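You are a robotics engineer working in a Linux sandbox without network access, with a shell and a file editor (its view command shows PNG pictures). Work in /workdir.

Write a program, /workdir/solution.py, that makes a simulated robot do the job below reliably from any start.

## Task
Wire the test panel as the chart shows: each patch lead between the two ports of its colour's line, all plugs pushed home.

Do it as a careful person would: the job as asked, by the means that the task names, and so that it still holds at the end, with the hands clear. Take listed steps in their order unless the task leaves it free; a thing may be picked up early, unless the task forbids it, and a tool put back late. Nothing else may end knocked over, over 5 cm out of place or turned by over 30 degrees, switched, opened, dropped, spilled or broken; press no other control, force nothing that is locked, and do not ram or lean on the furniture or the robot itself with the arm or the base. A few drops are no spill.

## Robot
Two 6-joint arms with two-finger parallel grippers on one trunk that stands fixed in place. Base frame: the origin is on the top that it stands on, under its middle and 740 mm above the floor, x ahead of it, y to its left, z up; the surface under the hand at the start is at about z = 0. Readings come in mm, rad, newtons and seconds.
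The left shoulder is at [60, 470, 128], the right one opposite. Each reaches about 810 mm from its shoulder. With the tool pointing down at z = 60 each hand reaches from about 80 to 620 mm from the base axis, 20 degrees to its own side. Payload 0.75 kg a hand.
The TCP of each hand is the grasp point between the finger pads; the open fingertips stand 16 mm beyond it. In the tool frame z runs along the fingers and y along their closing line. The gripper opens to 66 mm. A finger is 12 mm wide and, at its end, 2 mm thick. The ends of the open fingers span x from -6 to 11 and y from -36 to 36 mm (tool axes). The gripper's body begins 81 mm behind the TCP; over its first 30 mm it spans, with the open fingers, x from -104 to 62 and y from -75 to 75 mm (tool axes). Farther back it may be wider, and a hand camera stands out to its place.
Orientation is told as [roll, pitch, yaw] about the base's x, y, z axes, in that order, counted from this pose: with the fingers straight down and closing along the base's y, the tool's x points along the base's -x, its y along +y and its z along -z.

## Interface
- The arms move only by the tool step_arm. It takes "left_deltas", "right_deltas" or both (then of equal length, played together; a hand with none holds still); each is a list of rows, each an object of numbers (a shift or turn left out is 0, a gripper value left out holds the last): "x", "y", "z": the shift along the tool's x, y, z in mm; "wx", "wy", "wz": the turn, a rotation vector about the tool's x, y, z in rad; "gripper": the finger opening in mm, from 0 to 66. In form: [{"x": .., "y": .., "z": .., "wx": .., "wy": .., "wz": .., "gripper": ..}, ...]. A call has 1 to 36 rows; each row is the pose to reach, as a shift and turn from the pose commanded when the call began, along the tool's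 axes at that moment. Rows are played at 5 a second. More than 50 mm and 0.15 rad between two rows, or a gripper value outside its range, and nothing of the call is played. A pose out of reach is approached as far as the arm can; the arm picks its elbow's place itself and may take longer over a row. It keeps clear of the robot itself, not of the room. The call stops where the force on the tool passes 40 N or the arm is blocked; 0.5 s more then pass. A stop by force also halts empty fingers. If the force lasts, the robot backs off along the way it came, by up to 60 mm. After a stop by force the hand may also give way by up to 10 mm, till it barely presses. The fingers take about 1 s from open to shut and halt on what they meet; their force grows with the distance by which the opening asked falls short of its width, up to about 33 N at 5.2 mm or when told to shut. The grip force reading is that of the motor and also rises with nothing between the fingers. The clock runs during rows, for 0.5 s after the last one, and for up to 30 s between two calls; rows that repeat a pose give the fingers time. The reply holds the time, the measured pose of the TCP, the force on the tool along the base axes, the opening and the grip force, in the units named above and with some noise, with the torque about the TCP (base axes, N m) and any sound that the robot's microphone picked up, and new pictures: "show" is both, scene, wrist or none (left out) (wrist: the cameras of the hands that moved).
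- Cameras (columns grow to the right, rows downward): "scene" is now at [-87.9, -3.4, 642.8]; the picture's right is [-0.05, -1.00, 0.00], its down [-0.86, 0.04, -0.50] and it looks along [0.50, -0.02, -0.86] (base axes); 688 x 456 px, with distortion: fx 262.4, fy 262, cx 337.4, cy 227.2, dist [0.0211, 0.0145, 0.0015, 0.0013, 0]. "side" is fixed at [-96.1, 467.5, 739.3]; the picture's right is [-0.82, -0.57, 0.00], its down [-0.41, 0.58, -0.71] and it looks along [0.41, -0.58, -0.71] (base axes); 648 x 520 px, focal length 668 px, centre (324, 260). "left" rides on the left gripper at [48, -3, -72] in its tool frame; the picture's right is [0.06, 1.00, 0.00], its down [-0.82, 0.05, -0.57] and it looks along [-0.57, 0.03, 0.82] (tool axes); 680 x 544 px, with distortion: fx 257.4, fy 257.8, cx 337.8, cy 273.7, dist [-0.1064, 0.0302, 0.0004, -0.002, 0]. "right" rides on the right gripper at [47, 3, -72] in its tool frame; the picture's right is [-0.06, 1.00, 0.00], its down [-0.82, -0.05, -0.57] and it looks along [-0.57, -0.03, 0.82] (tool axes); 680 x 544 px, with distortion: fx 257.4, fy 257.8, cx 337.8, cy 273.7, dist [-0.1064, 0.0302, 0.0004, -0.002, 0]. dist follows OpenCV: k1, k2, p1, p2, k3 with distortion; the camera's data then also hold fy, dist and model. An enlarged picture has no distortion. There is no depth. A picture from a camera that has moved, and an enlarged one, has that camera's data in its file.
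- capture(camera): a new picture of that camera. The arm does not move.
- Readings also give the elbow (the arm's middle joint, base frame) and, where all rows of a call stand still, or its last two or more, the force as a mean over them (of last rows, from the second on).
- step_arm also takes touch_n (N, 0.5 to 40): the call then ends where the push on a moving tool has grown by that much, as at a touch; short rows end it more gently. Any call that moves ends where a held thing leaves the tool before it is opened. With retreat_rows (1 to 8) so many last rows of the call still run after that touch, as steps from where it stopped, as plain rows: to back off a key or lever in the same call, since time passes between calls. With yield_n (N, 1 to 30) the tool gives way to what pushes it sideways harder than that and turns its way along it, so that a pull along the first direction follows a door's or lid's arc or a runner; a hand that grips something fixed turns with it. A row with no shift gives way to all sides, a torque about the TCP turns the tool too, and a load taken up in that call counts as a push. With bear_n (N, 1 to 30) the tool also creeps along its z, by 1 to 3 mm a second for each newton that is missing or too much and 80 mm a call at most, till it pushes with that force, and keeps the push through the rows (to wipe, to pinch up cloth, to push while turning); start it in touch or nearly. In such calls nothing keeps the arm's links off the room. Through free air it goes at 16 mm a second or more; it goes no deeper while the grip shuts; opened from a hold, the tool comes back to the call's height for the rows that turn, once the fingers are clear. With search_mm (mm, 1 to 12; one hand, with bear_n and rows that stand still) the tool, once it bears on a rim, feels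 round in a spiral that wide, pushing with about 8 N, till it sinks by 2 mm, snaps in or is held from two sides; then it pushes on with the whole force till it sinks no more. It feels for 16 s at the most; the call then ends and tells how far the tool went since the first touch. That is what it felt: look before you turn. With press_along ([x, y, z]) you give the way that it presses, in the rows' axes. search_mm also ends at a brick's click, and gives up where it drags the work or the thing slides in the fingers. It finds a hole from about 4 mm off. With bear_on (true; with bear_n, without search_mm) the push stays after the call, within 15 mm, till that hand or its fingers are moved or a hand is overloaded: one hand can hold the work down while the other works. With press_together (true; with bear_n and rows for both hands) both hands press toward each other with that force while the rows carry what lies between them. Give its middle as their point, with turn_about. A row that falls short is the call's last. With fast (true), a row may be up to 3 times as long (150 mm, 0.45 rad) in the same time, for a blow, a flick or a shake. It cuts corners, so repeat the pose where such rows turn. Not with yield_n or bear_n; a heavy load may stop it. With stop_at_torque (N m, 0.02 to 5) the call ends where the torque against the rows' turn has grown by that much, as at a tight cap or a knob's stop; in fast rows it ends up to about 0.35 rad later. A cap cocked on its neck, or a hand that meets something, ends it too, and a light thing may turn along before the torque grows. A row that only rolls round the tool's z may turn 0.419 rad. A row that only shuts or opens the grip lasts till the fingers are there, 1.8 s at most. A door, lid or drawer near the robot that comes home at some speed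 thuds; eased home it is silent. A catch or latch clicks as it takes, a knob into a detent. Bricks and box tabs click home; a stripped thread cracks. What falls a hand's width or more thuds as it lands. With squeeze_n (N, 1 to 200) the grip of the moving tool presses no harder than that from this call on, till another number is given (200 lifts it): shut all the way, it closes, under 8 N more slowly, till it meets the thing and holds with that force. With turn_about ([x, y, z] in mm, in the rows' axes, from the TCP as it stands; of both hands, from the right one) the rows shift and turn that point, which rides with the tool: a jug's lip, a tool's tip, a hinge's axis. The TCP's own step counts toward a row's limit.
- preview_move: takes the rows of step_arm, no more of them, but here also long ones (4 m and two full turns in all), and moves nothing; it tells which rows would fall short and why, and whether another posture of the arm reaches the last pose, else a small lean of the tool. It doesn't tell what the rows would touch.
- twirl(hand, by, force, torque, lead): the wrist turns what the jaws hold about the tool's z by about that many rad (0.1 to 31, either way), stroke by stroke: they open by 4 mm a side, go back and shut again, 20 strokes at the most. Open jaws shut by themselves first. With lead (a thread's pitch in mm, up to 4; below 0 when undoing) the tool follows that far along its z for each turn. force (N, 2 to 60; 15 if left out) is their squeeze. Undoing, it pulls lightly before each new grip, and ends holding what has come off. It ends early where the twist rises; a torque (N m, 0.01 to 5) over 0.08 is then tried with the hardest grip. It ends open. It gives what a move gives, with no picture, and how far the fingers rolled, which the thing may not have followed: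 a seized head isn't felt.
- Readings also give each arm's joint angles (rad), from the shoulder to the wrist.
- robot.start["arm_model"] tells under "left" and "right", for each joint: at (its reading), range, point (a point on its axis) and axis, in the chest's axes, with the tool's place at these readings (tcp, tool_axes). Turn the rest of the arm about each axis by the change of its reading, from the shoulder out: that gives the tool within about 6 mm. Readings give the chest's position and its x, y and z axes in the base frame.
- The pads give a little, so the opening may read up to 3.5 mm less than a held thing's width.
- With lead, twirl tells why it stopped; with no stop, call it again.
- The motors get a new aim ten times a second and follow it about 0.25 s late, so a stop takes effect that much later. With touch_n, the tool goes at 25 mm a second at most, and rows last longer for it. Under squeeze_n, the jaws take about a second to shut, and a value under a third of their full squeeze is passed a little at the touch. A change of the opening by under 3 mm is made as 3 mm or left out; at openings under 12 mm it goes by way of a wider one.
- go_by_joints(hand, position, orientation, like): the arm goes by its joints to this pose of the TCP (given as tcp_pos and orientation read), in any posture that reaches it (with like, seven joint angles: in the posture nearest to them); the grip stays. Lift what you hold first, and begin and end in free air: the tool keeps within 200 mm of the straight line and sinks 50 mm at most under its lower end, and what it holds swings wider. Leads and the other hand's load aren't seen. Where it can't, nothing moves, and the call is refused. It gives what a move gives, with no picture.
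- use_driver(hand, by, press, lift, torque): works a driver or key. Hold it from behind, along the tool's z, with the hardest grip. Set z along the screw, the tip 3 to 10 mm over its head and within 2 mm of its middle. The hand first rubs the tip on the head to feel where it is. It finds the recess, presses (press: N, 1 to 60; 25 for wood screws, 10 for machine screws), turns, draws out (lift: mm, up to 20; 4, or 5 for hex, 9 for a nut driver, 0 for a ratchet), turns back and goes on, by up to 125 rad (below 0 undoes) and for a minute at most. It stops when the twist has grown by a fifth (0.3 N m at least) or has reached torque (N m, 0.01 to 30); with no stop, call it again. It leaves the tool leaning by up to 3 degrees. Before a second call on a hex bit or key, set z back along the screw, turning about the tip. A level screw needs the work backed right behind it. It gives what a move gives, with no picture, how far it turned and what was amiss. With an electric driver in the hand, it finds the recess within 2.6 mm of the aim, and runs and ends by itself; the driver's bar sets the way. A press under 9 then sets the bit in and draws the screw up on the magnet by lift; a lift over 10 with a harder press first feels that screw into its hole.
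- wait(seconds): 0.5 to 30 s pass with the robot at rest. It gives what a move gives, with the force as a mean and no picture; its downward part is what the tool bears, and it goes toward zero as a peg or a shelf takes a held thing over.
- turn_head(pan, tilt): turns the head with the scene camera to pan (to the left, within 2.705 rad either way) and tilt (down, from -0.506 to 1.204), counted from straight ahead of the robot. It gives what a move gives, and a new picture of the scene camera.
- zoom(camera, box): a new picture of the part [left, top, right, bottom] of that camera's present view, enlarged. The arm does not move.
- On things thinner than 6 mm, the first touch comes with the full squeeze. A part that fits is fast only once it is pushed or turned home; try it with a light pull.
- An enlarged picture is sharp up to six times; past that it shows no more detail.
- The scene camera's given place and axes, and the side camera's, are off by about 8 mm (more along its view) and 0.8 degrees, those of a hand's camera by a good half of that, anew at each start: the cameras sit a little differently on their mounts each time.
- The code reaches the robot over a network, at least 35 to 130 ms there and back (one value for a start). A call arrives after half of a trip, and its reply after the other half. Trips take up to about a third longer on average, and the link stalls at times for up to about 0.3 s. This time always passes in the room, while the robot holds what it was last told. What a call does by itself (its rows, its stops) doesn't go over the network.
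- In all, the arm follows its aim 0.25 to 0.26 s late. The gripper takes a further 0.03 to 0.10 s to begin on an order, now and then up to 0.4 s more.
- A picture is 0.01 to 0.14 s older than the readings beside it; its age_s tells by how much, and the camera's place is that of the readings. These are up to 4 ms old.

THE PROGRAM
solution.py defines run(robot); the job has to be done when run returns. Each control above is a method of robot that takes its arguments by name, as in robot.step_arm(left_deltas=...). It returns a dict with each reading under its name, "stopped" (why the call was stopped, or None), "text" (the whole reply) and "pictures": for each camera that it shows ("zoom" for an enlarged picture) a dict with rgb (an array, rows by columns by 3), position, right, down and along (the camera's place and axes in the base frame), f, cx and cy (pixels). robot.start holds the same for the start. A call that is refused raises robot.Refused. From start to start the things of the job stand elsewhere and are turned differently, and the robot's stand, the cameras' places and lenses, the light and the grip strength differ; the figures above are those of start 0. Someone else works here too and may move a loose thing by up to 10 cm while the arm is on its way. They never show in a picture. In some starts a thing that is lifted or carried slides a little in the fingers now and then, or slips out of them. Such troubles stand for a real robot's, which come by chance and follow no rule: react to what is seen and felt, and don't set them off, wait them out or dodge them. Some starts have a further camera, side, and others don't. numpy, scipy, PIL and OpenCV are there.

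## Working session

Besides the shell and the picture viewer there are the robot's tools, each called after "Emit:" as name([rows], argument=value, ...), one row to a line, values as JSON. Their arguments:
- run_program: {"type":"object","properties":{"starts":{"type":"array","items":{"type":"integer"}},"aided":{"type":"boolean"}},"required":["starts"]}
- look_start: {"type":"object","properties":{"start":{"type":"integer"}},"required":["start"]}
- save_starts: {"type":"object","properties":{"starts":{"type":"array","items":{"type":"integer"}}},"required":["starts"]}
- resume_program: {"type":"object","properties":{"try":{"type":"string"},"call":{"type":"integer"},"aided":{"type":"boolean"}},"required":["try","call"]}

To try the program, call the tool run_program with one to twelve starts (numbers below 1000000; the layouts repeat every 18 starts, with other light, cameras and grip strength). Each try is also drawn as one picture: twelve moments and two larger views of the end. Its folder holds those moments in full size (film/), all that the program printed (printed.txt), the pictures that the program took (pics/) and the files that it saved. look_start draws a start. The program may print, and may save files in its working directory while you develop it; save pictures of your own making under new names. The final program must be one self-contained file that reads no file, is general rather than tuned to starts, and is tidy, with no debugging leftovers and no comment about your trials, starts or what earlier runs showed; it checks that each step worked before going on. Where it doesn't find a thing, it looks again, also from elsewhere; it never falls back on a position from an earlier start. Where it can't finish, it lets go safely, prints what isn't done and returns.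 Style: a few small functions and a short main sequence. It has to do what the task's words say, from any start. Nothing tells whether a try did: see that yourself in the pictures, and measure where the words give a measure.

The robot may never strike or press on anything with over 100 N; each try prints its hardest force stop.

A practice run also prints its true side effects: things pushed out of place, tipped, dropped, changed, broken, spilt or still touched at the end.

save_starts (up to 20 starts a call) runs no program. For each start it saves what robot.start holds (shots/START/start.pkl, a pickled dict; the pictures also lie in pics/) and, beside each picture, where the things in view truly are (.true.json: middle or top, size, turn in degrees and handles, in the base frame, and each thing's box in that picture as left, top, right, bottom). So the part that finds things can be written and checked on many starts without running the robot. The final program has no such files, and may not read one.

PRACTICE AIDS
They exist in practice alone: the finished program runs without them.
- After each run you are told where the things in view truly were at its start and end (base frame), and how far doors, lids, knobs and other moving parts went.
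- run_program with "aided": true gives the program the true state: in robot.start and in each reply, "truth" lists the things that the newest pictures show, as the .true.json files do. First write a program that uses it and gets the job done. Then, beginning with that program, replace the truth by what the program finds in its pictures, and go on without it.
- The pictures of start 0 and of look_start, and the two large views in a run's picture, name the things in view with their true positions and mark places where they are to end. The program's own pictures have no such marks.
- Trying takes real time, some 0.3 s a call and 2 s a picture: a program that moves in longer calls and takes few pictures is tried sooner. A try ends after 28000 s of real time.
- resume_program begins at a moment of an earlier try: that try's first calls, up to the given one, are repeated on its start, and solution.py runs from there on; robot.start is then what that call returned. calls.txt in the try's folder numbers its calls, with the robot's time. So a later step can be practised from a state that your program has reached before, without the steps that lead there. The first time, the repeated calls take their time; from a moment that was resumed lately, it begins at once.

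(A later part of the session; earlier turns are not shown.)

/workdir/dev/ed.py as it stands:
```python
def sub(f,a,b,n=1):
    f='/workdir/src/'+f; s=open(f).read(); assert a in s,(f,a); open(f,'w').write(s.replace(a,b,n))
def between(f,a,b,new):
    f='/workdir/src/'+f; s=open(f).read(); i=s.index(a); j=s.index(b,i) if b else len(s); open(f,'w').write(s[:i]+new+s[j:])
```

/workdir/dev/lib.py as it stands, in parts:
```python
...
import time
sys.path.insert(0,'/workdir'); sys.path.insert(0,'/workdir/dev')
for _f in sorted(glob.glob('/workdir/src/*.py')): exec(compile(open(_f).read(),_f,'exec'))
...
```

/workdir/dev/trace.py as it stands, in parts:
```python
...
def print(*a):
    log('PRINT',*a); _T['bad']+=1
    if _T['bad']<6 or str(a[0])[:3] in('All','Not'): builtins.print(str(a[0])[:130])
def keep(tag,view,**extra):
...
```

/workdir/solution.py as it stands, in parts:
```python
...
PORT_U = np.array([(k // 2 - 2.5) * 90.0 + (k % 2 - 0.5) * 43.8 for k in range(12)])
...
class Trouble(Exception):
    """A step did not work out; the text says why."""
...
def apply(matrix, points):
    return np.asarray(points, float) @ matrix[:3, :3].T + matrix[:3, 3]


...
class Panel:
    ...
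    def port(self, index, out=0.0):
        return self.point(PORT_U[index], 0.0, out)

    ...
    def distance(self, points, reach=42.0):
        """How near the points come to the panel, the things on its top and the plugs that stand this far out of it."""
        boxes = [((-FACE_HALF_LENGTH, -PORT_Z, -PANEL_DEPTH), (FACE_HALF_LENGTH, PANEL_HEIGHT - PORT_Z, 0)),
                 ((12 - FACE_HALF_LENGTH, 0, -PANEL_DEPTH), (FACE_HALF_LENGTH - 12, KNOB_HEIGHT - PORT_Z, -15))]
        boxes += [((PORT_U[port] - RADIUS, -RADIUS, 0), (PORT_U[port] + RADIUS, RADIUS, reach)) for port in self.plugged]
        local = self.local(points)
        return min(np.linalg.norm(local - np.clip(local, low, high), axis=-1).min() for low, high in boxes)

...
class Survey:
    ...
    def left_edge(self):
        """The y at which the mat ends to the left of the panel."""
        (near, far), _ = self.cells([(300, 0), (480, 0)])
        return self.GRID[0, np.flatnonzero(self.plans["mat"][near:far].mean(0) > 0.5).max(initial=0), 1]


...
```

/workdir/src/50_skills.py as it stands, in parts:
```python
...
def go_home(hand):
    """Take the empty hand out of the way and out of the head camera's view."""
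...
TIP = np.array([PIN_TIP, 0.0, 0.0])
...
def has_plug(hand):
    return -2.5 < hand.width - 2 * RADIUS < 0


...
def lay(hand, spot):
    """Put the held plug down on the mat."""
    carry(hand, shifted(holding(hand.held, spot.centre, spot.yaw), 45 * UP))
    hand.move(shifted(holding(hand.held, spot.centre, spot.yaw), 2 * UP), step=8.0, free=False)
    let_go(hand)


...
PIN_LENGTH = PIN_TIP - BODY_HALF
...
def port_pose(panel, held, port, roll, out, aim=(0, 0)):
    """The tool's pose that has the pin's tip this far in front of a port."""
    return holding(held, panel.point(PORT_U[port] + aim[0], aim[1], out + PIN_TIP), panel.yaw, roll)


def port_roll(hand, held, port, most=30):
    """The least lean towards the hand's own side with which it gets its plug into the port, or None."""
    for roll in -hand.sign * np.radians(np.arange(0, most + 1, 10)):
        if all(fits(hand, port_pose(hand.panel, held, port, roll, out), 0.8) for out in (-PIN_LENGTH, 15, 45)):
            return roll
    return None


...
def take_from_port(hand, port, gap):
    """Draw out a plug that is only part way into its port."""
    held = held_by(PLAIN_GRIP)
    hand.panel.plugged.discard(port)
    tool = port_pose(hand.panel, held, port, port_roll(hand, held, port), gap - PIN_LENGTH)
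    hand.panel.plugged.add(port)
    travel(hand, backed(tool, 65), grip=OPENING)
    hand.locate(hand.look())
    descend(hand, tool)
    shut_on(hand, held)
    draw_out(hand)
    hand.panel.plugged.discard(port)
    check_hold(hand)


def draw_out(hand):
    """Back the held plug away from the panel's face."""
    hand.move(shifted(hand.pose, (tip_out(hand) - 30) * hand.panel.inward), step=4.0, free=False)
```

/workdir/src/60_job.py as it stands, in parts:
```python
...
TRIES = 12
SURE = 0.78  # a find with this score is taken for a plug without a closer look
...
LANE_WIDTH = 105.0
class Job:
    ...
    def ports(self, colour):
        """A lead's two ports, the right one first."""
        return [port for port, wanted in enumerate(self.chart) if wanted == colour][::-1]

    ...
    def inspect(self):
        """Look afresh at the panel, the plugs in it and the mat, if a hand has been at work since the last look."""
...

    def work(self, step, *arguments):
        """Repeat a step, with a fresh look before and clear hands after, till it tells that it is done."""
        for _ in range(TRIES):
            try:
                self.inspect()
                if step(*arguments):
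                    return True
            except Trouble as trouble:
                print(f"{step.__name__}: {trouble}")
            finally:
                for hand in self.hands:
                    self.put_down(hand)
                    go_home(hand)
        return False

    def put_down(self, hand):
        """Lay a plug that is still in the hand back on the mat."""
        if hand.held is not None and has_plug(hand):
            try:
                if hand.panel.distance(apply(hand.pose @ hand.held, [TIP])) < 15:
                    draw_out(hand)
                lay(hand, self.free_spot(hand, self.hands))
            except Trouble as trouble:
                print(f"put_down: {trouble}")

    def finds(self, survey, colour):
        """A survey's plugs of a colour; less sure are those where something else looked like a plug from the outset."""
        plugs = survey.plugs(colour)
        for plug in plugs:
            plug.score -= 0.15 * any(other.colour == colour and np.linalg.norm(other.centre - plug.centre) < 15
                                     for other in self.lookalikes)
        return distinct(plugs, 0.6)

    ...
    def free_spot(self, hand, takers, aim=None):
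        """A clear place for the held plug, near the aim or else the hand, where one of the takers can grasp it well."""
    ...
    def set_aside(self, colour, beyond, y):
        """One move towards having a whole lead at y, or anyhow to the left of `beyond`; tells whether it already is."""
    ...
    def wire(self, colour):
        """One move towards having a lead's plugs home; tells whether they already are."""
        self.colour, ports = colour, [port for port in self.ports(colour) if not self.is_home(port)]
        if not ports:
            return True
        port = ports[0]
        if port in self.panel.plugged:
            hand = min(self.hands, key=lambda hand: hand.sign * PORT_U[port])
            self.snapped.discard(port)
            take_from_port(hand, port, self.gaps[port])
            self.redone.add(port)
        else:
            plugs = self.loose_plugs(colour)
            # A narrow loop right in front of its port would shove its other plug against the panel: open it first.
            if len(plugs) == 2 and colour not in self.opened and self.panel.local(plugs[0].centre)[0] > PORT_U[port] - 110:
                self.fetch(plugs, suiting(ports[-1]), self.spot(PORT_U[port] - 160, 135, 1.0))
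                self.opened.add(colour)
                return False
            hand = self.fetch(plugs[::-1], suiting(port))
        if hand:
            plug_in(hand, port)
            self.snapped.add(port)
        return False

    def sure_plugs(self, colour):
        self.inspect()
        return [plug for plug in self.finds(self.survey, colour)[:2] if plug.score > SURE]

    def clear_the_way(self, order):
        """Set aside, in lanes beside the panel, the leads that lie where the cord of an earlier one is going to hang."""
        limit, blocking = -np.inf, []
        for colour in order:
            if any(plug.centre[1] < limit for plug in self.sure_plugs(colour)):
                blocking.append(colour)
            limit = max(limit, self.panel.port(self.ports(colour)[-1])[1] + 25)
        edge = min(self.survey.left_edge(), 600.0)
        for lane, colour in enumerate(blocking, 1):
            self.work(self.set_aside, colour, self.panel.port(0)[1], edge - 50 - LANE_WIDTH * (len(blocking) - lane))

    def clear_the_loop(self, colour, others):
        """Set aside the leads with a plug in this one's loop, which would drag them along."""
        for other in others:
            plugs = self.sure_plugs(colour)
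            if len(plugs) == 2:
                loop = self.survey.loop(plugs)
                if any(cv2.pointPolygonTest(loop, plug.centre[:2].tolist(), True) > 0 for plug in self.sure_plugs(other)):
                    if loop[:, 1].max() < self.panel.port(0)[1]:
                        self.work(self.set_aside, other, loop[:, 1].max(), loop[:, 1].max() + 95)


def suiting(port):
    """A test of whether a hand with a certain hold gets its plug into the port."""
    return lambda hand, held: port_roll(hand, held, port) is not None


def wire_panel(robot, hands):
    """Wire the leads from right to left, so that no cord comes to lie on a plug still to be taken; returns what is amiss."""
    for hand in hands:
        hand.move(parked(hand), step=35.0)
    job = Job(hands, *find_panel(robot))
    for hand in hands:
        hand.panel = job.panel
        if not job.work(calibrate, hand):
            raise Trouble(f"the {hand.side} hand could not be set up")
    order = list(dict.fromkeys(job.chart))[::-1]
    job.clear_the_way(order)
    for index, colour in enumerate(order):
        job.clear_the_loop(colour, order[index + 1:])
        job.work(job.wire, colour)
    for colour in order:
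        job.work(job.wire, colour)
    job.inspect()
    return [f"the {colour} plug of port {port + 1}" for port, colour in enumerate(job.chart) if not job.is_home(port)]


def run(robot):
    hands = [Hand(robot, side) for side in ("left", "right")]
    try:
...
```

```bash
cd /workdir; cat src/40_survey.py src/45_chart.py
```

```text
# ---------------------------------------------------------------- the head camera

class Head:
    """The head camera, turned to the work once and then placed by the panel."""

    def __init__(self, robot, pan, tilt):
        self.robot = robot
        self.whole = View(robot.turn_head(pan=pan, tilt=tilt)["pictures"]["scene"])

    def look(self, points):
        """An enlarged picture that holds the points."""
        view = View(self.robot.zoom(camera="scene", box=self.whole.box(points))["pictures"]["zoom"])
        view.pose = self.whole.pose
        return view


def corners(*ranges):
    return np.array(list(itertools.product(*ranges)), float)


def find_panel(robot):
    """The head camera's view of the work and the panel in it."""
    for pan, tilt in ((0.0, 0.95), (0.0, 0.85), (0.2, 0.95), (-0.2, 0.95)):
        head = Head(robot, pan, tilt)
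        row = find_port_row(head.look(corners((340, 540), (-380, 420), (0, 60))))
        if row is None:
            continue
        panel = Panel(*row)
        views = [head.look(panel.point(*corners((u - 125, u + 125), (-55, 55)).T)) for u in (-185, 0, 185)]
        try:
            panel.photograph(views)
        except Trouble:
            continue
        head.whole.pose = views[0].pose
        return head, panel
    raise Trouble("the panel was not found")


def follow_panel(head, panel):
    """Find the panel's face again, for the panel may have slid on the mat or been moved."""
    view = head.look(panel.point(*corners((-380, 380), (-45, 45), (-100, 100)).T))
    fixed, lever = view.pose, view.pose[:3, 3] - panel.middle
    motions = np.array([[4, 0, 0, 0, 0, 0], [0, 4, 0, 0, 0, 0], 0.02 * np.r_[np.cross(UP, lever), UP]])
    doubt = motions.T @ motions + VIEW_DOUBT / 400
    agreeing, found = panel.register(view, doubt, (8, 6, 4, 4, 2, 2))[1], view.pose
    if agreeing < 0.8 * min(panel.agreeing, 400):
        trials = []
        for ahead, turn in itertools.product(np.arange(-100, 101, 25), np.radians(np.arange(-24, 25, 3))):
            view.pose = nudged(fixed, np.r_[rot(turn * UP) @ lever - lever + ahead * panel.inward, turn * UP])
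            score, shift = panel.rough_shifts(view, 0.0, 260, 110)[0]
            trials.append((score, shifted(view.pose, shift - panel.inward * shift[2] * (lever @ panel.inward) / lever[2] - shift[2] * UP)))
        for _, view.pose in sorted(trials, key=lambda trial: -trial[0])[:3]:
            count = panel.register(view, doubt, (8, 8, 6, 6, 4, 4, 2, 2))[1]
            if count > agreeing:
                agreeing, found = count, view.pose
    if agreeing < 100:
        raise Trouble("the panel's face is hidden")
    motion, panel.agreeing = fixed @ inv(found), agreeing
    panel.place(np.r_[apply(motion, panel.middle)[:2], PORT_Z], panel.yaw + rotvec(motion[:3, :3])[2])


def panel_mask(view, panel):
    """The pixels of a view that show the panel, the things on it or the plugs in it."""
    mask = np.zeros(view.rgb.shape[:2], np.uint8)
    for half, low, high, front in ((FACE_HALF_LENGTH + 1, 0, PANEL_HEIGHT, 3), (FACE_HALF_LENGTH - 12, 0, KNOB_HEIGHT, -15),
                                   (PORT_U[-1] + RADIUS, PORT_Z - RADIUS, PORT_Z + RADIUS, 2 * BODY_HALF)):
        box = panel.point(*corners(np.linspace(-half, half, 40), (low - PORT_Z, high - PORT_Z), (-PANEL_DEPTH, front)).T)
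        outline = view.project(box[apply(inv(view.pose), box)[:, 2] > 20])
        if len(outline):
            cv2.fillConvexPoly(mask, cv2.convexHull(np.int32(outline)), 1)
    return mask > 0


class Survey:
    """What the views show on the mat: a plan of each colour (1 mm a pixel) and the loose plugs."""

    GRID = np.float32(table_grid((50.0, 600.0), (-440.0, 630.0), RADIUS, 1.0))

    def __init__(self, views, hidden):
        self.views, self.maps, self.plans = views, [], {}
        self.best, margin = np.zeros(self.GRID.shape[:2], np.uint8), np.full(self.GRID.shape[:2], -np.inf, np.float32)
        for index, (view, mask) in enumerate(zip(views, hidden)):
            self.maps.append({name: np.float32(image * ~mask) for name, image in colour_maps(view.rgb, mat_tint(view.rgb)).items()})
            pixels = np.vstack([np.float32(view.project(strip)) for strip in np.array_split(self.GRID, 20)])
            inside = np.minimum(pixels, np.float32(view.rgb.shape[1::-1]) - pixels).min(2)
            self.best[inside > margin], margin = index, np.maximum(margin, inside)
            for name, image in self.maps[-1].items():
                plan = cv2.remap(image, pixels, None, cv2.INTER_LINEAR)
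                self.plans[name] = np.where(self.best == index, plan, self.plans.get(name, plan))
        tinted = np.max([self.plans[colour] for colour in TINTS], 0)
        self.leads = np.max([tinted, self.plans["white"], self.plans["black"] * (1 - cv2.dilate(tinted, np.ones((9, 9))))], 0)

    def cells(self, points):
        cells = np.rint(np.asarray(points)[..., :2] - self.GRID[0, 0, :2]).astype(int)
        return tuple(np.moveaxis(np.clip(cells, 0, np.array(self.GRID.shape[:2]) - 1), -1, 0))

    def share(self, plan, plug, along, aside):
        """The plan's mean over the points so far along the plug and to either side of it."""
        across = np.outer(np.r_[aside, np.negative(aside)], heading(plug.yaw + np.pi / 2))
        return plan[self.cells(plug.at(np.asarray(along, float))[:, None] + across)].mean()

    def plugs(self, colour):
        """The plugs of a colour, the surest first; one without a cord is less sure."""
        mask = np.uint8(self.plans[colour] > 0.5)
        thin = mask > cv2.dilate(cv2.morphologyEx(mask, cv2.MORPH_OPEN, np.ones((7, 7))), np.ones((7, 7)))
        parts = cv2.connectedComponents(cv2.dilate(mask, np.ones((9, 9))))[1]
        plugs = []
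        for rough in find_plugs(self.plans[colour], self.plans["mat"], self.GRID[0, 0], colour)[:4]:
            which = self.best[self.cells(rough.centre)]
            plug = fit_plug(self.views[which], self.maps[which][colour], rough)
            cord = np.sum(thin & (parts == parts[self.cells(plug.centre)]))
            plug.score = (plug.score + rough.score) / 2 - 0.2 * ramp(cord, 200, 30)
            plugs.append(plug)
        return distinct(plugs, 0.6)

    def cord(self, plug):
        """The cord behind a plug, as short pieces that point towards it."""
        piece, turns = Plug(plug.colour, plug.at(SLEEVE_END + 5), plug.yaw), np.radians([0, -4, 4, -8, 8, -13, 13, -20, 20])
        for _ in range(30):
            ways = [Plug(plug.colour, piece.centre, piece.yaw + turn) for turn in turns]
            way = max(ways, key=lambda way: self.share(self.plans[plug.colour], way, -np.arange(3, 15), [0.5]))
            piece = Plug(plug.colour, way.at(-5.0), way.yaw)
            yield piece

    def loop(self, plugs):
        """The convex outline (x, y) of a lead's plugs and cord."""
        points = [piece.centre[:2] for plug in plugs for piece in (plug, *self.cord(plug))]
        return cv2.convexHull(np.float32(points))[:, 0]

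    def left_edge(self):
        """The y at which the mat ends to the left of the panel."""
        (near, far), _ = self.cells([(300, 0), (480, 0)])
        return self.GRID[0, np.flatnonzero(self.plans["mat"][near:far].mean(0) > 0.5).max(initial=0), 1]


def head_survey(head, panel):
    seams = (-440, -90, 250, 630)
    views = [head.look(corners((70, 580), (low - 30, high + 30), (0,))) for low, high in zip(seams, seams[1:])]
    return Survey(views, [panel_mask(view, panel) for view in views])


def seated_plugs(head, panel):
    """Of the ports that were given a plug, those in which one is seen, each with its gap to the panel's face."""
    gaps = {}
    for group, ports in itertools.groupby(sorted(panel.plugged), lambda port: port // 4):
        middle = PORT_U[4 * group:4 * group + 4].mean()
        view = head.look(panel.point(*corners((middle - 110, middle + 110), (-40, 40), (0, 60)).T))
        for port in ports:
            gap, score = fit_seated(view, panel, port)
            if score > 0.33:
                gaps[port] = gap
    return gaps


# ---------------------------------------------------------------- the chart

# How much darker than the paper each line's colour is printed, as logarithms of red, green and blue.
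INKS = {"red": (0.24, 1.32, 1.35), "yellow": (0.07, 0.26, 1.5), "green": (1.25, 0.46, 0.98),
        "blue": (1.3, 0.85, 0.25), "white": (0.0, 0.0, 0.0), "black": (1.4, 1.4, 1.35)}


def chart_dots(view, radius):
    """The colours of the chart's row of twelve dots of this radius (pixels), from the left; none if it does not show."""
    level = np.log(blur(view.rgb, 0.12 * radius) + 12)
    ink = blur(cv2.morphologyEx(level, cv2.MORPH_CLOSE, np.ones((int(5 * radius),) * 2)), radius) - level
    dark = np.minimum(ink.max(2), 0.4)
    rim = cv2.dilate(dark, np.ones((3, 3)))
    ways = [np.array([np.sin(angle), np.cos(angle)]) * radius for angle in np.radians(np.arange(-30, 211, 30))]
    response = blur(np.sort([ndimage.shift(rim, way, order=1) - ndimage.shift(dark, 1.6 * way, order=1) for way in ways], 0)[:3].mean(0), 0.7)
    dots = np.argwhere((response > 0.1) & (response == cv2.dilate(response, np.ones((7, 7)))))
    near, best = cv2.dilate(response, np.ones((5, 5))), (0.08, None)
    for first, last in itertools.permutations(dots, 2):
        rise, run = last - first
        if run > 3 * abs(rise) and 40 < run / radius < 90:
            row = tuple(np.rint(np.linspace(first, last, len(PORT_U))).astype(int).T)
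            best = max(best, (np.sort(near[row])[:4].mean(), row), key=lambda match: match[0])
    if best[1] is None:
        return []
    return [min(INKS, key=lambda name: np.linalg.norm(dot - INKS[name])) for dot in blur(ink, 0.2 * radius)[best[1]]]


def read_chart(head, panel):
    """The colour that belongs in each port."""
    for half, top in ((240, 300), (300, 340), (200, 270), (380, 400)):
        board = panel.point(*corners((-half, half), (60, top), (-PANEL_DEPTH - 70,)).T)
        view = head.look(board)
        for radius in (5.8, 5.2, 6.4):
            colours = chart_dots(view, radius * view.focal[0] / np.linalg.norm(board.mean(0) - view.pose[:3, 3]))
            if colours and all(colours.count(colour) == 2 for colour in colours):
                return colours
    raise Trouble("the chart could not be read")
```

```bash
cd /workdir; cat dev/ed.py; cat src/00_head.py
```

```text
def sub(f,a,b,n=1):
    f='/workdir/src/'+f; s=open(f).read(); assert a in s,(f,a); open(f,'w').write(s.replace(a,b,n))
def between(f,a,b,new):
    f='/workdir/src/'+f; s=open(f).read(); i=s.index(a); j=s.index(b,i) if b else len(s); open(f,'w').write(s[:i]+new+s[j:])
"""Wire the test panel as its chart shows, one banana plug at a time.

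The panel's printed face is the common landmark: the head camera photographs it once, and every
later picture is registered against that photograph.  All places are in this panel-anchored frame
(mm), which lies close to the base frame.
"""
import itertools
from collections import namedtuple

import cv2
import numpy as np
from scipy import ndimage
from scipy.optimize import least_squares, minimize
from scipy.spatial.transform import Rotation

# The panel: twelve ports in six pairs, in one row on its upright face.
PORT_U = np.array([(k // 2 - 2.5) * 90.0 + (k % 2 - 0.5) * 43.8 for k in range(12)])
PORT_Z = 42.5
DISC_RADIUS = 8.2
FRAME_EDGES = (-35.6, 38.7)
FACE_HALF_LENGTH, PANEL_HEIGHT, PANEL_DEPTH, KNOB_HEIGHT = 272.0, 84.0, 85.0, 122.0

UP = np.array([0.0, 0.0, 1.0])
TOOL_DOWN = np.diag([-1.0, 1.0, -1.0])


class Trouble(Exception):
    """A step did not work out; the text says why."""


# ---------------------------------------------------------------- geometry

def rot(vector):
    return cv2.Rodrigues(np.asarray(vector, float))[0]


def rotvec(matrix):
    return Rotation.from_matrix(matrix).as_rotvec()


def pose(rotation, position):
    matrix = np.eye(4)
    matrix[:3, :3], matrix[:3, 3] = rotation, position
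    return matrix


def inv(matrix):
    return pose(matrix[:3, :3].T, -matrix[:3, :3].T @ matrix[:3, 3])


def apply(matrix, points):
    return np.asarray(points, float) @ matrix[:3, :3].T + matrix[:3, 3]


def nudged(matrix, twist):
    """The pose shifted along, and turned on the spot about, the outer frame's axes."""
    return pose(rot(twist[3:6]) @ matrix[:3, :3], matrix[:3, 3] + twist[:3])


def twist_to(goal, start):
    return np.r_[goal[:3, 3] - start[:3, 3], rotvec(goal[:3, :3] @ start[:3, :3].T)]


def shifted(matrix, shift):
    return pose(matrix[:3, :3], matrix[:3, 3] + shift)


def line(start, goal, shift, turn):
    """Even steps from one pose to another, none longer than the shift or the turn."""
    twist = twist_to(goal, start)
    count = int(np.ceil(max(np.linalg.norm(twist[:3]) / shift, np.linalg.norm(twist[3:]) / turn, 0.5)))
    return [nudged(start, twist * index / count) for index in range(1, count + 1)]


def heading(yaw):
    return np.array([np.cos(yaw), np.sin(yaw), 0.0])


def wrap(angle):
    return (angle + np.pi) % (2 * np.pi) - np.pi


class View:
    """A picture with its lens and its camera's pose (axes: right, down, along)."""

    def __init__(self, picture):
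        self.rgb = picture["rgb"]
        self.focal = np.array([picture["f"], picture.get("fy", picture["f"])], float)
        self.centre = np.array([picture["cx"], picture["cy"]], float)
        self.dist = np.array(picture.get("dist", np.zeros(5)), float)
        axes = np.column_stack([picture[name] for name in ("right", "down", "along")])
        self.read = pose(Rotation.from_matrix(axes).as_matrix(), picture["position"])
        self.pose = self.read

    def pixels(self, local):
        """Pixels of points in the camera's own frame; what is behind it falls far outside."""
        depth = np.maximum(local[..., 2], 1e-3)
        x, y = np.clip(local[..., 0] / depth, -3, 3), np.clip(local[..., 1] / depth, -3, 3)
        k1, k2, p1, p2, k3 = self.dist
        r2 = x * x + y * y
        gain = 1 + r2 * (k1 + r2 * (k2 + r2 * k3))
        bent = np.stack([x * gain + 2 * p1 * x * y + p2 * (r2 + 2 * x * x),
                         y * gain + 2 * p2 * x * y + p1 * (r2 + 2 * y * y)], -1)
        return bent * self.focal + self.centre

    def project(self, points):
        return self.pixels(apply(inv(self.pose), points))

    def rays(self, pixels):
        """Directions of pixels in the camera's own frame, with depth 1."""
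        lens = np.array([[self.focal[0], 0, self.centre[0]], [0, self.focal[1], self.centre[1]], [0, 0, 1]])
        flat = cv2.undistortPoints(np.asarray(pixels, float).reshape(-1, 1, 2), lens, self.dist)[:, 0]
        return np.column_stack([flat, np.ones(len(flat))])

    def sample(self, image, points):
        """The image's values at a grid of points, NaN outside of it."""
        pixels = self.project(points).astype(np.float32)
        return cv2.remap(image.astype(np.float32), pixels, None, cv2.INTER_LINEAR,
                         borderMode=cv2.BORDER_CONSTANT, borderValue=(np.nan,) * 4)

    def box(self, points):
        """The part of the picture that holds the points."""
        pixels = self.project(points).reshape(-1, 2)
        size = np.array(self.rgb.shape[1::-1])
        low, high = np.clip(pixels.min(0), 0, size - 24), np.clip(pixels.max(0), 0, size)
        return [int(value) for value in (*low, *np.maximum(high, low + 24))]


def blur(image, sigma):
    return cv2.GaussianBlur(np.asarray(image, np.float32), (0, 0), sigma)


def ramp(value, zero, one):
    return np.clip((value - zero) / (one - zero), 0, 1)


def peak(score):
    """The highest value of a map and its place (column, row) to a fraction of a pixel."""
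    row, column = np.unravel_index(np.argmax(score), score.shape)
    place = np.array([column, row], float)
    if 0 < row < score.shape[0] - 1 and 0 < column < score.shape[1] - 1:
        for axis, (a, b, c) in enumerate((score[row, column - 1:column + 2], score[row - 1:row + 2, column])):
            place[axis] += 0.5 * (a - c) / min(a - 2 * b + c, -1e-9)
    return float(score[row, column]), place


def table_grid(x_range, y_range, z, step):
    """Points of a level plane; rows run along x and columns along y."""
    x, y = np.meshgrid(np.arange(*x_range, step), np.arange(*y_range, step), indexing="ij")
    return np.stack([x, y, np.full_like(x, z)], -1)
```

```bash
cd /workdir; cat src/10_panel.py src/20_plugs.py
```

```text
# ---------------------------------------------------------------- the panel

def find_port_row(view):
    """Middle and yaw of the row of twelve dark discs, or None."""
    step = 1.5
    grid = table_grid((250.0, 620.0), (-480.0, 520.0), PORT_Z, step)
    plan = np.nan_to_num(view.sample(np.log(view.rgb[..., 1] + 5.0), grid), nan=4.5)
    x, y = np.mgrid[-8:9, -10:11] * step
    response = cv2.matchTemplate(cv2.copyMakeBorder(plan, 8, 8, 10, 10, cv2.BORDER_REPLICATE),
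                                 blur(np.hypot(x / 0.8, y) > DISC_RADIUS, 0.7), cv2.TM_CCOEFF_NORMED)
    discs = np.argwhere((response > 0.5) & (response == cv2.dilate(response, np.ones((9, 9)))))
    response, best = cv2.dilate(response, np.ones((3, 3))), (0.45, None)
    for first, last in itertools.permutations(discs, 2):
        span = (first - last) * step
        if span[1] > 2 * abs(span[0]) and abs(np.hypot(*span) / np.ptp(PORT_U) - 1) < 0.08:
            row = np.rint(first + np.outer((PORT_U - PORT_U[0]) / np.ptp(PORT_U), last - first)).astype(int)
            score = np.sort(response[tuple(row.T)])[:4].mean()
            if score > best[0]:
                best = (score, (grid[0, 0] + np.r_[first + last, 0] * step / 2, np.arctan2(-span[0], span[1])))
    return best[1]


def finger_mask(rgb):
    """The black fingers in a hand camera's picture: the broad dark patches that reach its edge."""
    level = blur(rgb.max(2), 1.0)
    dark = cv2.morphologyEx(np.uint8(level < 0.5 * np.percentile(level, 75)), cv2.MORPH_OPEN, np.ones((7, 7)))
    patches = cv2.connectedComponents(dark)[1]
    return cv2.dilate(dark * np.isin(patches, np.r_[patches[-1], patches[:, 0], patches[:, -1]]), np.ones((5, 5))) > 0


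def shrink(image, factor):
    return cv2.resize(np.float32(image), None, fx=1 / factor, fy=1 / factor, interpolation=cv2.INTER_AREA)


def tile_shifts(seen, face, size=12):
    """Tile by tile, where `seen` is found in `face`: tile middles, shifts and their covariances, in cells."""
    seen, face = (cv2.GaussianBlur(image, (5, 5), 1.1) for image in (seen, face))
    rows, columns = np.indices(face.shape)
    layers = np.dstack([face, *np.gradient(face), cv2.Laplacian(face, -1), seen, rows, columns])
    tiles = np.lib.stride_tricks.sliding_window_view(layers, (size, size), (0, 1))[::size * 2 // 3, ::size * 2 // 3]
    tiles = tiles.reshape(-1, 7, size * size)
    known = np.isfinite(tiles).all(1, keepdims=True)
    count = known.sum((1, 2))
    tiles, known, count = (values[count > size * size / 3] for values in (tiles, known, count))
    means = np.where(known, tiles, 0).sum(2) / count[:, None]
    tiles = np.where(known, tiles - means[..., None], 0)[:, :5]
    moments = tiles @ tiles.transpose(0, 2, 1) / count[:, None, None]
    inverse = np.linalg.inv(moments[:, :4, :4] + 1e-6 * np.eye(4))
    fit = (inverse @ moments[:, :4, 4:])[..., 0]
    rest = moments[:, 4, 4] - np.sum(fit * moments[:, :4, 4], 1)
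    good = (np.abs(fit[:, 0] - 1.1) < 0.75) & (rest < 0.25 * moments[:, 4, 4]) & (moments[:, 0, 0] > 0.005)
    noise = 20 * (rest[good] + 1e-4) / count[good] / fit[good, 0] ** 2
    return means[good, 5:], fit[good, 1:3] / fit[good, :1], inverse[good, 1:3, 1:3] * noise[:, None, None]


class Panel:
    """The panel's place and a photograph of its face, in mm to the right (u) and up (v)."""

    STEP = 0.5

    def __init__(self, middle, yaw):
        self.u, self.v = np.meshgrid(np.arange(-288.0, 288.0, self.STEP), np.arange(-48.0, 48.0, self.STEP))
        self.face, self.agreeing, self.plugged = None, np.inf, set()
        self.place(middle, yaw)

    def place(self, middle, yaw):
        self.middle, self.yaw = middle, yaw
        self.inward, self.right = heading(yaw), heading(yaw - np.pi / 2)
        self.grid = self.point(self.u, self.v)

    def point(self, u, v, out=0.0):
        u, v, out = (np.asarray(value, float)[..., None] for value in (u, v, out))
        return self.middle + u * self.right + v * UP - out * self.inward

    def port(self, index, out=0.0):
        return self.point(PORT_U[index], 0.0, out)

    def local(self, points):
        """(u, v, distance in front of the face) of points."""
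        return (np.asarray(points) - self.middle) @ np.column_stack([self.right, UP, -self.inward])

    def distance(self, points, reach=42.0):
        """How near the points come to the panel, the things on its top and the plugs that stand this far out of it."""
        boxes = [((-FACE_HALF_LENGTH, -PORT_Z, -PANEL_DEPTH), (FACE_HALF_LENGTH, PANEL_HEIGHT - PORT_Z, 0)),
                 ((12 - FACE_HALF_LENGTH, 0, -PANEL_DEPTH), (FACE_HALF_LENGTH - 12, KNOB_HEIGHT - PORT_Z, -15))]
        boxes += [((PORT_U[port] - RADIUS, -RADIUS, 0), (PORT_U[port] + RADIUS, RADIUS, reach)) for port in self.plugged]
        local = self.local(points)
        return min(np.linalg.norm(local - np.clip(local, low, high), axis=-1).min() for low, high in boxes)

    def cell(self, u, v):
        return int(round((v - self.v[0, 0]) / self.STEP)), int(round((u - self.u[0, 0]) / self.STEP))

    def flatten(self, views):
        """The face as the views show it from their present poses."""
        shots = np.array([view.sample(view.rgb[..., 1], self.grid) for view in views])
        weights = np.array([ndimage.distance_transform_edt(np.isfinite(shot)) ** 4 for shot in shots])
        return np.float32((np.nan_to_num(shots) * weights).sum(0) / np.maximum(weights.sum(0), 1e-9))

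    def photograph(self, views):
        """Fix the head camera's pose by the discs and the face's edges, and keep the face it sees."""
        x, y = np.mgrid[-22:23, -22:23] * self.STEP
        disc = blur(np.hypot(x, y) > DISC_RADIUS, 1.0)
        for reach in (26, 8, 4):
            face, seen, true = self.flatten(views), [], []
            for u in PORT_U:
                row, column = self.cell(u, 0.0)
                crop = face[row - 22 - reach:row + 23 + reach, column - 22 - reach:column + 23 + reach]
                score, place = peak(cv2.matchTemplate(crop, disc, cv2.TM_CCOEFF_NORMED))
                if score < 0.6:
                    raise Trouble("the panel's ports are not all in view")
                seen.append((self.u[row, column], self.v[row, column]) + (place - reach) * self.STEP)
                true.append((u, 0.0))
            for u, v in itertools.product(PORT_U, FRAME_EDGES if reach < 10 else ()):
                row, column = self.cell(u, v)
                rise = np.gradient(np.log(np.median(face[row - 6:row + 7, column - 20:column + 21], axis=1) + 40))
                seen.append((u, self.v[row, column] + (peak(rise[:, None] - [1, 0, 1])[1][1] - 6) * self.STEP))
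                true.append((u, v))
            fixed = solve_pose(views[0], self.point(*np.transpose(true)), self.point(*np.transpose(seen)))
            for view in views:
                view.pose = fixed
        self.face = np.log(self.flatten(views) + 12)
        self.face[(np.abs(self.u) > FACE_HALF_LENGTH - 3) | (np.abs(self.v - 1.5) > 36.5)] = np.nan

    def register(self, view, doubt, factors=(6, 4, 4, 2, 2, 1, 1)):
        """Turn and shift a hand camera's view, whose pose has this covariance, till it shows the face as known.

        Returns the weight (6 x 6) of what the face told and the number of tiles that agree.
        """
        level = np.where(finger_mask(view.rgb), np.nan, np.log(view.rgb[..., 1] + 12.0))
        guess, prior, axes = view.pose, np.linalg.inv(doubt), np.array([UP, self.right])
        weight, agreeing = np.zeros((6, 6)), 0
        for factor in factors:
            cell = factor * self.STEP
            middles, shifts, noise = tile_shifts(shrink(view.sample(level, self.grid), factor), shrink(self.face, factor))
            v, u = (middles * cell + (cell - self.STEP) / 2 + (self.v[0, 0], self.u[0, 0])).T
            rays = self.point(u, v) - view.pose[:3, 3]
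            slides = axes - (rays @ axes.T / (rays @ self.inward)[:, None])[..., None] * self.inward
            slopes = np.concatenate([slides, np.cross(rays[:, None], slides)], 2)
            tile_weights = np.linalg.inv((noise + 0.25 ** 2 * np.eye(2)) * cell ** 2)
            step, trust = np.zeros(6), np.ones(len(u))
            for _ in range(4):
                pulls = slopes.transpose(0, 2, 1) @ tile_weights * trust[:, None, None]
                weight = (pulls @ slopes).sum(0)
                step = np.linalg.solve(weight + prior, np.einsum("nij,nj->i", pulls, shifts * cell)
                                       + prior @ twist_to(guess, view.pose))
                misses = shifts * cell - slopes @ step
                trust = 1 / (1 + np.einsum("ni,nij,nj->n", misses, tile_weights, misses) / 4)
            view.pose, agreeing = nudged(view.pose, step), int(np.sum(trust > 0.6))
        return weight, agreeing

    def rough_shifts(self, view, middle, half, reach):
        """The few shifts of a badly known view along the face that fit this part of the print best, with their scores."""
        cell, margin = 4 * self.STEP, int(reach / 4 / self.STEP)
        level = np.where(finger_mask(view.rgb), np.nan, np.log(blur(view.rgb[..., 1], 1.0) + 12))
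        part = slice(self.cell(middle - half, 0.0)[1], self.cell(middle + half, 0.0)[1])
        u, v, face = (shrink(values[:, part], 4) for values in (self.u, self.v, self.face))
        u, v = np.meshgrid(u[0, 0] + cell * np.arange(-margin, u.shape[1] + margin), v[0, 0] + cell * np.arange(-25, len(v) + 25))
        seen, face = (np.nan_to_num(image - blur(np.nan_to_num(image), 4) / np.maximum(blur(np.isfinite(image), 4), 1e-3))
                      for image in (view.sample(level, self.point(u, v)), face))
        fit = blur(cv2.matchTemplate(np.clip(seen, -0.6, 0.3), face, cv2.TM_CCORR), 1.0)
        tops = np.argwhere(fit == cv2.dilate(fit, np.ones((7, 7))))
        tops = tops[np.argsort(-fit[tuple(tops.T)])[:3]]
        return list(zip(fit[tuple(tops.T)], ((25, margin) - tops) * cell @ np.array([UP, self.right])))


def solve_pose(view, true, seen):
    """The head camera's pose that shows the `true` points where it now puts the `seen` ones."""
    pixels, doubt = view.project(seen), np.repeat((30.0, 0.04), 3)

    def misses(step):
        return np.r_[(view.pixels(apply(inv(nudged(view.read, step * doubt)), true)) - pixels).ravel() * 2, step]

    return nudged(view.read, least_squares(misses, twist_to(view.pose, view.read) / doubt, loss="soft_l1").x * doubt)


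# ---------------------------------------------------------------- the plugs

# A plug along its own axis, from the middle of its body towards the pin.
RADIUS, PIN_RADIUS, SLEEVE_RADII = 6.5, 1.6, (4.0, 2.75)
BODY_HALF, PIN_TIP, SLEEVE_END = 14.0, 28.0, -24.0

# Colours as (log red/green, log green/blue) against the mat's.
TINTS = {"red": (1.40, -0.07), "yellow": (0.42, 1.05), "green": (-0.65, 0.45), "blue": (-0.20, -0.72)}
GREY_TINT = (0.22, -0.10)
COLOURS = (*TINTS, "white", "black")


def chroma(rgb, sigma=0.8):
    level = np.log(blur(rgb, sigma) + 4)
    return level[..., :2] - level[..., 1:], level[..., 1]


def mat_tint(rgb):
    """The colour of the mat: the commonest greenish one in the picture."""
    tint = chroma(rgb, 2.0)[0][::2, ::2].reshape(-1, 2)
    tint = tint[(tint[:, 0] < -0.04) & (tint[:, 0] > -0.5) & (tint[:, 1] > 0.03) & (tint[:, 1] < 0.5)]
    if len(tint) < 200:
        raise Trouble("the mat is not in view")
    centre = np.median(tint, 0)
    for reach in (0.1, 0.06, 0.04):
        near = np.linalg.norm(tint - centre, axis=1) < reach
        centre = np.median(tint[near], 0) if near.any() else centre
    return centre


def colour_maps(rgb, mat):
    """For each lead's colour and for the mat, how surely each pixel has it."""
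    tint, level = chroma(rgb)
    tint = tint - mat
    maps = {"mat": ramp(np.linalg.norm(tint, axis=2), 0.16, 0.08)}
    for name, goal in (*TINTS.items(), ("grey", GREY_TINT)):
        size = np.hypot(*goal)
        along = tint @ np.array(goal) / size ** 2
        aside = np.abs(tint @ np.array([-goal[1], goal[0]])) / size
        if name == "grey":
            maps[name] = ramp(along, 0.3, 0.7) * ramp(along, 2.0, 1.6) * ramp(aside, 0.18, 0.11)
        else:
            maps[name] = ramp(along, 0.25, 0.6) * ramp(aside - 0.2 * size * along, 0.2, 0.1)
    weight, paper = (cv2.resize(blur(cv2.resize(image, None, fx=0.125, fy=0.125, interpolation=cv2.INTER_AREA), 3),
                                level.shape[::-1]) for image in (maps["mat"] + 1e-4, (maps["mat"] + 1e-4) * level))
    light = level - paper / weight
    grey, plain = maps.pop("grey"), 1 - np.max([maps[name] for name in TINTS], 0)
    maps["white"] = np.maximum(grey * ramp(light, -0.25, 0.05), ramp(light, 0.4, 0.6) * ramp(tint[..., 1], 0.3, 0.15) * plain)
    dark = grey * ramp(light, 0.1, -0.2)
    maps["black"] = np.maximum(dark, cv2.dilate(dark, np.ones((5, 5))) * ramp(light, -0.2, -0.5) * plain)
    return maps


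class Plug:
    """A level plug by the middle of its body and the direction of its pin."""

    def __init__(self, colour, centre, yaw, score=0.0):
        self.colour, self.centre, self.yaw, self.score = colour, np.array(centre, float), yaw, score

    @property
    def pose(self):
        return pose(rot(self.yaw * UP), self.centre)

    def at(self, along):
        return self.centre + np.multiply.outer(along, heading(self.yaw))

    def rim(self, along, radius):
        angles = np.linspace(0, 2 * np.pi, 20, endpoint=False)
        return self.at(along) + radius * (np.outer(np.cos(angles), heading(self.yaw + np.pi / 2)) + np.outer(np.sin(angles), UP))


def plug_stencils():
    """Seen from above at 1 mm a pixel, for every ten degrees: what is plug, less what is around it."""
    x, y = np.mgrid[-38:39, -38:39]
    for yaw in np.radians(np.arange(0, 360, 10)):
        along, aside = x * np.cos(yaw) + y * np.sin(yaw), np.abs(y * np.cos(yaw) - x * np.sin(yaw))
        body = (np.abs(along) <= BODY_HALF) & (aside <= RADIUS - 1)
        sleeve = (along < -BODY_HALF - 2) & (along > SLEEVE_END - 7) & (aside <= np.where(along > SLEEVE_END, 3, 1.5))
        beside = (along < BODY_HALF) & (along > SLEEVE_END) & (np.abs(aside - np.where(along > -BODY_HALF - 3, 10, 8)) <= 1.5)
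        ahead = (along > BODY_HALF + 3) & (along < PIN_TIP + 8) & (aside <= 6) & ((aside > 2.5) | (along > PIN_TIP + 1))
        yield yaw, np.float32(0.6 * body / body.sum() + 0.4 * sleeve / sleeve.sum()
                              - 0.7 * beside / beside.sum() - 0.7 * ahead / ahead.sum())


STENCILS = list(plug_stencils())


def distinct(plugs, least):
    """The plugs with at least this score, the surest first, less those that lie within a surer one."""
    kept, along = [], np.arange(SLEEVE_END, BODY_HALF, 3.0)
    for plug in sorted(plugs, key=lambda plug: -plug.score):
        if plug.score > least and all(np.linalg.norm(other.at(along) - plug.centre, axis=1).min() > 9 for other in kept):
            kept.append(plug)
    return kept


def find_plugs(plan, mat, origin, colour):
    """The plugs in a plan of one colour (1 mm a pixel, rows along x) that lie on the mat, the likeliest first."""
    plan, mat = (np.pad(np.nan_to_num(image).astype(np.float32), 48) for image in (plan, mat))
    thick, around = blur(plan, 3.0), cv2.blur(plan, (41, 41))
    rows, columns = np.nonzero((thick > 0.62) & (around < 0.5) & (cv2.blur(mat, (61, 61)) > 0.25)
                               & (thick == cv2.dilate(thick, np.ones((9, 9)))))
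    found = []
    for index in np.argsort(-thick[rows, columns])[:30]:
        row, column = rows[index], columns[index]
        crop = plan[row - 47:row + 48, column - 47:column + 48]
        (score, place), yaw = max(((peak(cv2.matchTemplate(crop, stencil, cv2.TM_CCORR)), yaw) for yaw, stencil in STENCILS),
                                  key=lambda match: match[0][0])
        centre = (origin[0] + row - 57 + place[1], origin[1] + column - 57 + place[0], RADIUS)
        found.append(Plug(colour, centre, wrap(yaw), score=score))
    return distinct(found, 0.45)


def fit_plug(view, likeness, plug):
    """The plug moved on the table till its outline best covers its colour in the picture."""
    pixels = view.project(np.vstack([plug.rim(along, 14.0) for along in (SLEEVE_END - 8, PIN_TIP)]))
    low = np.maximum(pixels.min(0), 0).astype(int)
    high = np.minimum(pixels.max(0), likeness.shape[::-1]).astype(int)
    if np.any(high - low < 8):
        return Plug(plug.colour, plug.centre, plug.yaw)
    scale = 260.0 / np.max(high - low)
    gain = cv2.resize(np.float32(likeness[low[1]:high[1], low[0]:high[0]]), None, fx=scale, fy=scale) - 0.5
    parts = (((BODY_HALF, RADIUS), (-BODY_HALF, RADIUS)), ((-BODY_HALF, SLEEVE_RADII[0]), (SLEEVE_END, SLEEVE_RADII[1])))

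    def moved(step):
        return Plug(plug.colour, plug.centre + (step[0], step[1], 0), plug.yaw + step[2] / 20)

    def cover(step):
        mask = np.zeros(gain.shape, np.uint8)
        for part in parts:
            outline = view.project(np.vstack([moved(step).rim(along, radius) for along, radius in part]))
            hull = cv2.convexHull(np.int32(((outline - low + 0.5) * scale - 0.5) * 16))
            cv2.fillConvexPoly(mask, hull, 255, cv2.LINE_AA, 4)
        return mask / 255.0

    start = np.vstack([np.zeros(3), 2.0 * np.eye(3)])
    best = minimize(lambda step: -np.sum(cover(step) * gain), start[0], method="Nelder-Mead",
                    options={"initial_simplex": start, "xatol": 0.1, "fatol": 1.0})
    fitted = moved(best.x)
    fitted.score = 0.5 - best.fun / max(cover(best.x).sum(), 1.0)
    return fitted


def plug_edges():
    """The edges of a plug seen from behind and above: points (x along it, z up) and the ways the edges run."""
    points, ways = [], []
    for along, radius, angles in ((BODY_HALF, RADIUS - 0.1, np.arange(4, 80, 8)), (0.8 - BODY_HALF, RADIUS - 0.1, np.arange(92, 135, 7)),
                                  (SLEEVE_END, SLEEVE_RADII[1], np.arange(15, 130, 28)), (-BODY_HALF, SLEEVE_RADII[0], (15, 45)),
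                                  (PIN_TIP - 0.6, 1.1, (15, 40))):
        for angle in np.radians(np.outer((-1, 1), angles).ravel()):
            points.append((along, radius * np.sin(angle), radius * np.cos(angle)))
            ways.append((0.0, np.cos(angle), -np.sin(angle)))
    taper = (SLEEVE_RADII[0] - SLEEVE_RADII[1]) / (-BODY_HALF - SLEEVE_END)
    lines = [(SLEEVE_END + along, SLEEVE_RADII[1] + taper * along, taper) for along in (1, 2.5, 4)]
    lines += [(along, RADIUS - 0.1, 0.0) for along in (-12, -10.5, -9, 11, 12.5)] + [(along, PIN_RADIUS, 0.0) for along in (24.5, 25.5)]
    for (along, radius, slope), side in itertools.product(lines, (-1, 1)):
        points.append((along, side * radius, 0.0))
        ways.append((1.0, side * slope, 0.0))
    return np.array(points), np.array(ways)


EDGE_POINTS, EDGE_WAYS = plug_edges()


def sharp_edges(rgb, sigma):
    """For twelve directions, how surely a sharp edge runs that way through each pixel."""
    level = np.log(blur(rgb, sigma) + 10)
    across, down = (cv2.Sobel(level - blur(level, 3 * sigma), -1, *order, scale=sigma / 8) for order in ((1, 0), (0, 1)))
    angles = np.float32(np.arange(12) * np.pi / 12)
    slope = np.array([np.linalg.norm(down * np.cos(angle) - across * np.sin(angle), axis=2) for angle in angles])
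    along = np.roll(slope, 6, 0)
    return np.maximum(slope - along, 0) / (slope + along + 0.03)


def edge_scores(view, edges, plug, shifts):
    """How well an enlarged view's edges outline a plug at each shift from its pose, both in the camera's frame."""
    runs = np.subtract(*(view.pixels(apply(plug, EDGE_POINTS + step * EDGE_WAYS)) for step in (0.1, 0.0)))
    bins = np.rint(np.arctan2(runs[:, 1], runs[:, 0]) / np.pi * 12).astype(int) % 12
    local = apply(plug, EDGE_POINTS) + shifts[:, None]
    cells = np.clip(local[..., :2] / local[..., 2:] * view.focal + view.centre + 0.5, 0, np.array(edges.shape[:0:-1]) - 1).astype(int)
    return edges[bins, cells[..., 1], cells[..., 0]].mean(1)


def fit_edges(view, camera, plug, axes, stages):
    """Shift a plug along the axes and pitch it till the view's edges outline it; returns its pose and the score.

    Each stage gives the edges' blur in mm, and the reach and the step for the three axes and the pitch.
    """
    size = view.focal[0] / np.linalg.norm(plug[:3, 3] - camera[:3, 3])
    sharp, camera = sharp_edges(view.rgb, max(0.1 * size, 0.6)), inv(camera)
    for sigma, reach, step in stages:
        edges = np.array([blur(image, sigma * size) for image in sharp])
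        *offsets, pitches = (np.arange(-round(far / near), round(far / near) + 1) * near for far, near in zip(reach, step))
        shifts, trials = np.array(list(itertools.product(*offsets))) @ axes, []
        for pitch in pitches:
            turned = nudged(plug, np.r_[0, 0, 0, pitch * axes[2]])
            scores = edge_scores(view, edges, camera @ turned, shifts @ camera[:3, :3].T)
            trials.append((scores.max(), shifted(turned, shifts[scores.argmax()])))
        score, plug = max(trials, key=lambda trial: trial[0])
    return plug, score


def fit_held(view, mount, held):
    """The pose in the tool's frame of the plug between the fingers, near to `held`, and how well its edges show."""
    sight = (held[:3, 3] - mount[:3, 3]) * (1, 0, 1)
    sight /= np.linalg.norm(sight)
    stages = ((0.3, (9, 9, 0.5, 0.5), (0.5, 1.5, 0.5, 0.04)), (0.15, (0.75, 3, 0.5, 0.08), (0.25, 0.75, 0.25, 0.02)),
              (0.08, (0.3, 1.5, 0.2, 0.03), (0.1, 0.3, 0.1, 0.006)))
    return fit_edges(view, mount, held, np.array([np.cross(sight, (0, 1, 0)), sight, (0, 1, 0)]), stages)


def fit_seated(view, panel, port):
    """The gap between the panel's face and the body of the plug in a port, and how well that plug's edges show."""
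    aside, height, _ = panel.local(view.pose[:3, 3]) - (PORT_U[port], 0, 0)
    plug = pose(rot(panel.yaw * UP) @ rot((np.arctan2(aside, height), 0, 0)), panel.port(port, BODY_HALF + 6))
    stages = ((0.4, (8, 0, 1.5, 0), (0.5, 1, 0.5, 1)), (0.2, (0.5, 0, 0.5, 0), (0.1, 1, 0.25, 1)))
    plug, score = fit_edges(view, view.pose, plug, np.array([panel.inward, UP, panel.right]), stages)
    return panel.local(plug[:3, 3])[2] - BODY_HALF, score
```

```bash
cd /workdir; cat > /tmp/e1.py <<'EOF'
import sys; sys.path.insert(0,'/workdir/dev')
from ed import *
J='60_job.py'
between(J,'    def work(self','    def finds(','''    def work(self, step, *arguments):
        """Repeat a step, with a fresh look before and clear hands after, till it tells that it is done."""
        for _ in range(TRIES):
            try:
                self.inspect()
                if step(*arguments):
                    return True
            except (Trouble, ValueError, self.head.robot.Refused) as trouble:
                print(f"{step.__name__}: {trouble}")
            finally:
                for hand in self.hands:
                    self.put_down(hand)
                    go_home(hand)
        return False

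    def put_down(self, hand):
        """Lay a plug that is still in the hand back on the mat."""
        if hand.held is not None and has_plug(hand):
            try:
                if hand.panel.distance(apply(hand.pose @ hand.held, [TIP])) < 15:
                    draw_out(hand)
                lay(hand, self.free_spot(hand, self.hands))
            except Trouble as trouble:
                print(f"put_down: {trouble}")

''')
between(J,'    def sure_plugs(self','def suiting','''    def sure_plugs(self, colour):
        return [plug for plug in self.finds(self.survey, colour)[:2] if plug.score > SURE]

    def lanes(self, order):
        """The leads that lie where the cord of an earlier one is going to hang, each with a y beside the panel."""
        limit, blocking = -np.inf, []
        for colour in order:
            if any(plug.centre[1] < limit for plug in self.sure_plugs(colour)):
                blocking.append(colour)
            limit = max(limit, self.panel.port(self.ports(colour)[-1])[1] + 25)
        outermost = min(self.survey.left_edge(), 600.0) - 50
        return zip(blocking, outermost - LANE_WIDTH * np.arange(len(blocking))[::-1])

    def clear_loop(self, colour, others):
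        """One move towards having no other plug in a lead's loop, which would drag it along; tells if there is none."""
        plugs = self.sure_plugs(colour)
        if len(plugs) < 2:
            return True
        loop = self.survey.loop(plugs)
        caught = [plug for other in others for plug in self.sure_plugs(other)
                  if cv2.pointPolygonTest(loop, plug.centre[:2].tolist(), False) > 0]
        edge = loop[:, 1].max()
        return not caught or edge > self.panel.port(0)[1] or self.set_aside(caught[0].colour, edge, edge + 95)


''')
sub(J,'''    job.clear_the_way(order)
    for index, colour in enumerate(order):
        job.clear_the_loop(colour, order[index + 1:])
''','''    job.inspect()
    for colour, y in job.lanes(order):
        job.work(job.set_aside, colour, job.panel.port(0)[1], y)
    for index, colour in enumerate(order):
        job.work(job.clear_loop, colour, order[index + 1:])
''')
sub(J,'''    except Trouble as trouble:
        print(f"Not done: {trouble}")''','''    except (Trouble, robot.Refused) as trouble:
        print(f"The wiring is not done: {trouble}")''')
sub(J,'''            hand = min(self.hands, key=lambda hand: hand.sign * PORT_U[port])
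''','''            hand = min(self.hands, key=lambda hand: hand.sign * PORT_U[port])
''')
sub('50_skills.py','''    tool = port_pose(hand.panel, held, port, port_roll(hand, held, port), gap - PIN_LENGTH)
    hand.panel.plugged.add(port)
''','''    roll = port_roll(hand, held, port, 40)
    hand.panel.plugged.add(port)
    if roll is None:
        raise Trouble(f"the {hand.side} hand does not reach the plug in port {port + 1}")
    tool = port_pose(hand.panel, held, port, roll, gap - PIN_LENGTH)
''')
EOF
python /tmp/e1.py; sed -i "s/str(a\[0\])\[:3\] in('All','Not')/str(a[0])[:3] in('All','Not','The')/" dev/trace.py; dev/build.sh dev/trace.py; python -c "import ast;ast.parse(open('solution.py').read())"; python -m pyflakes solution.py 2>&1 | head
```

```text
python3.13: No module named pyflakes
```

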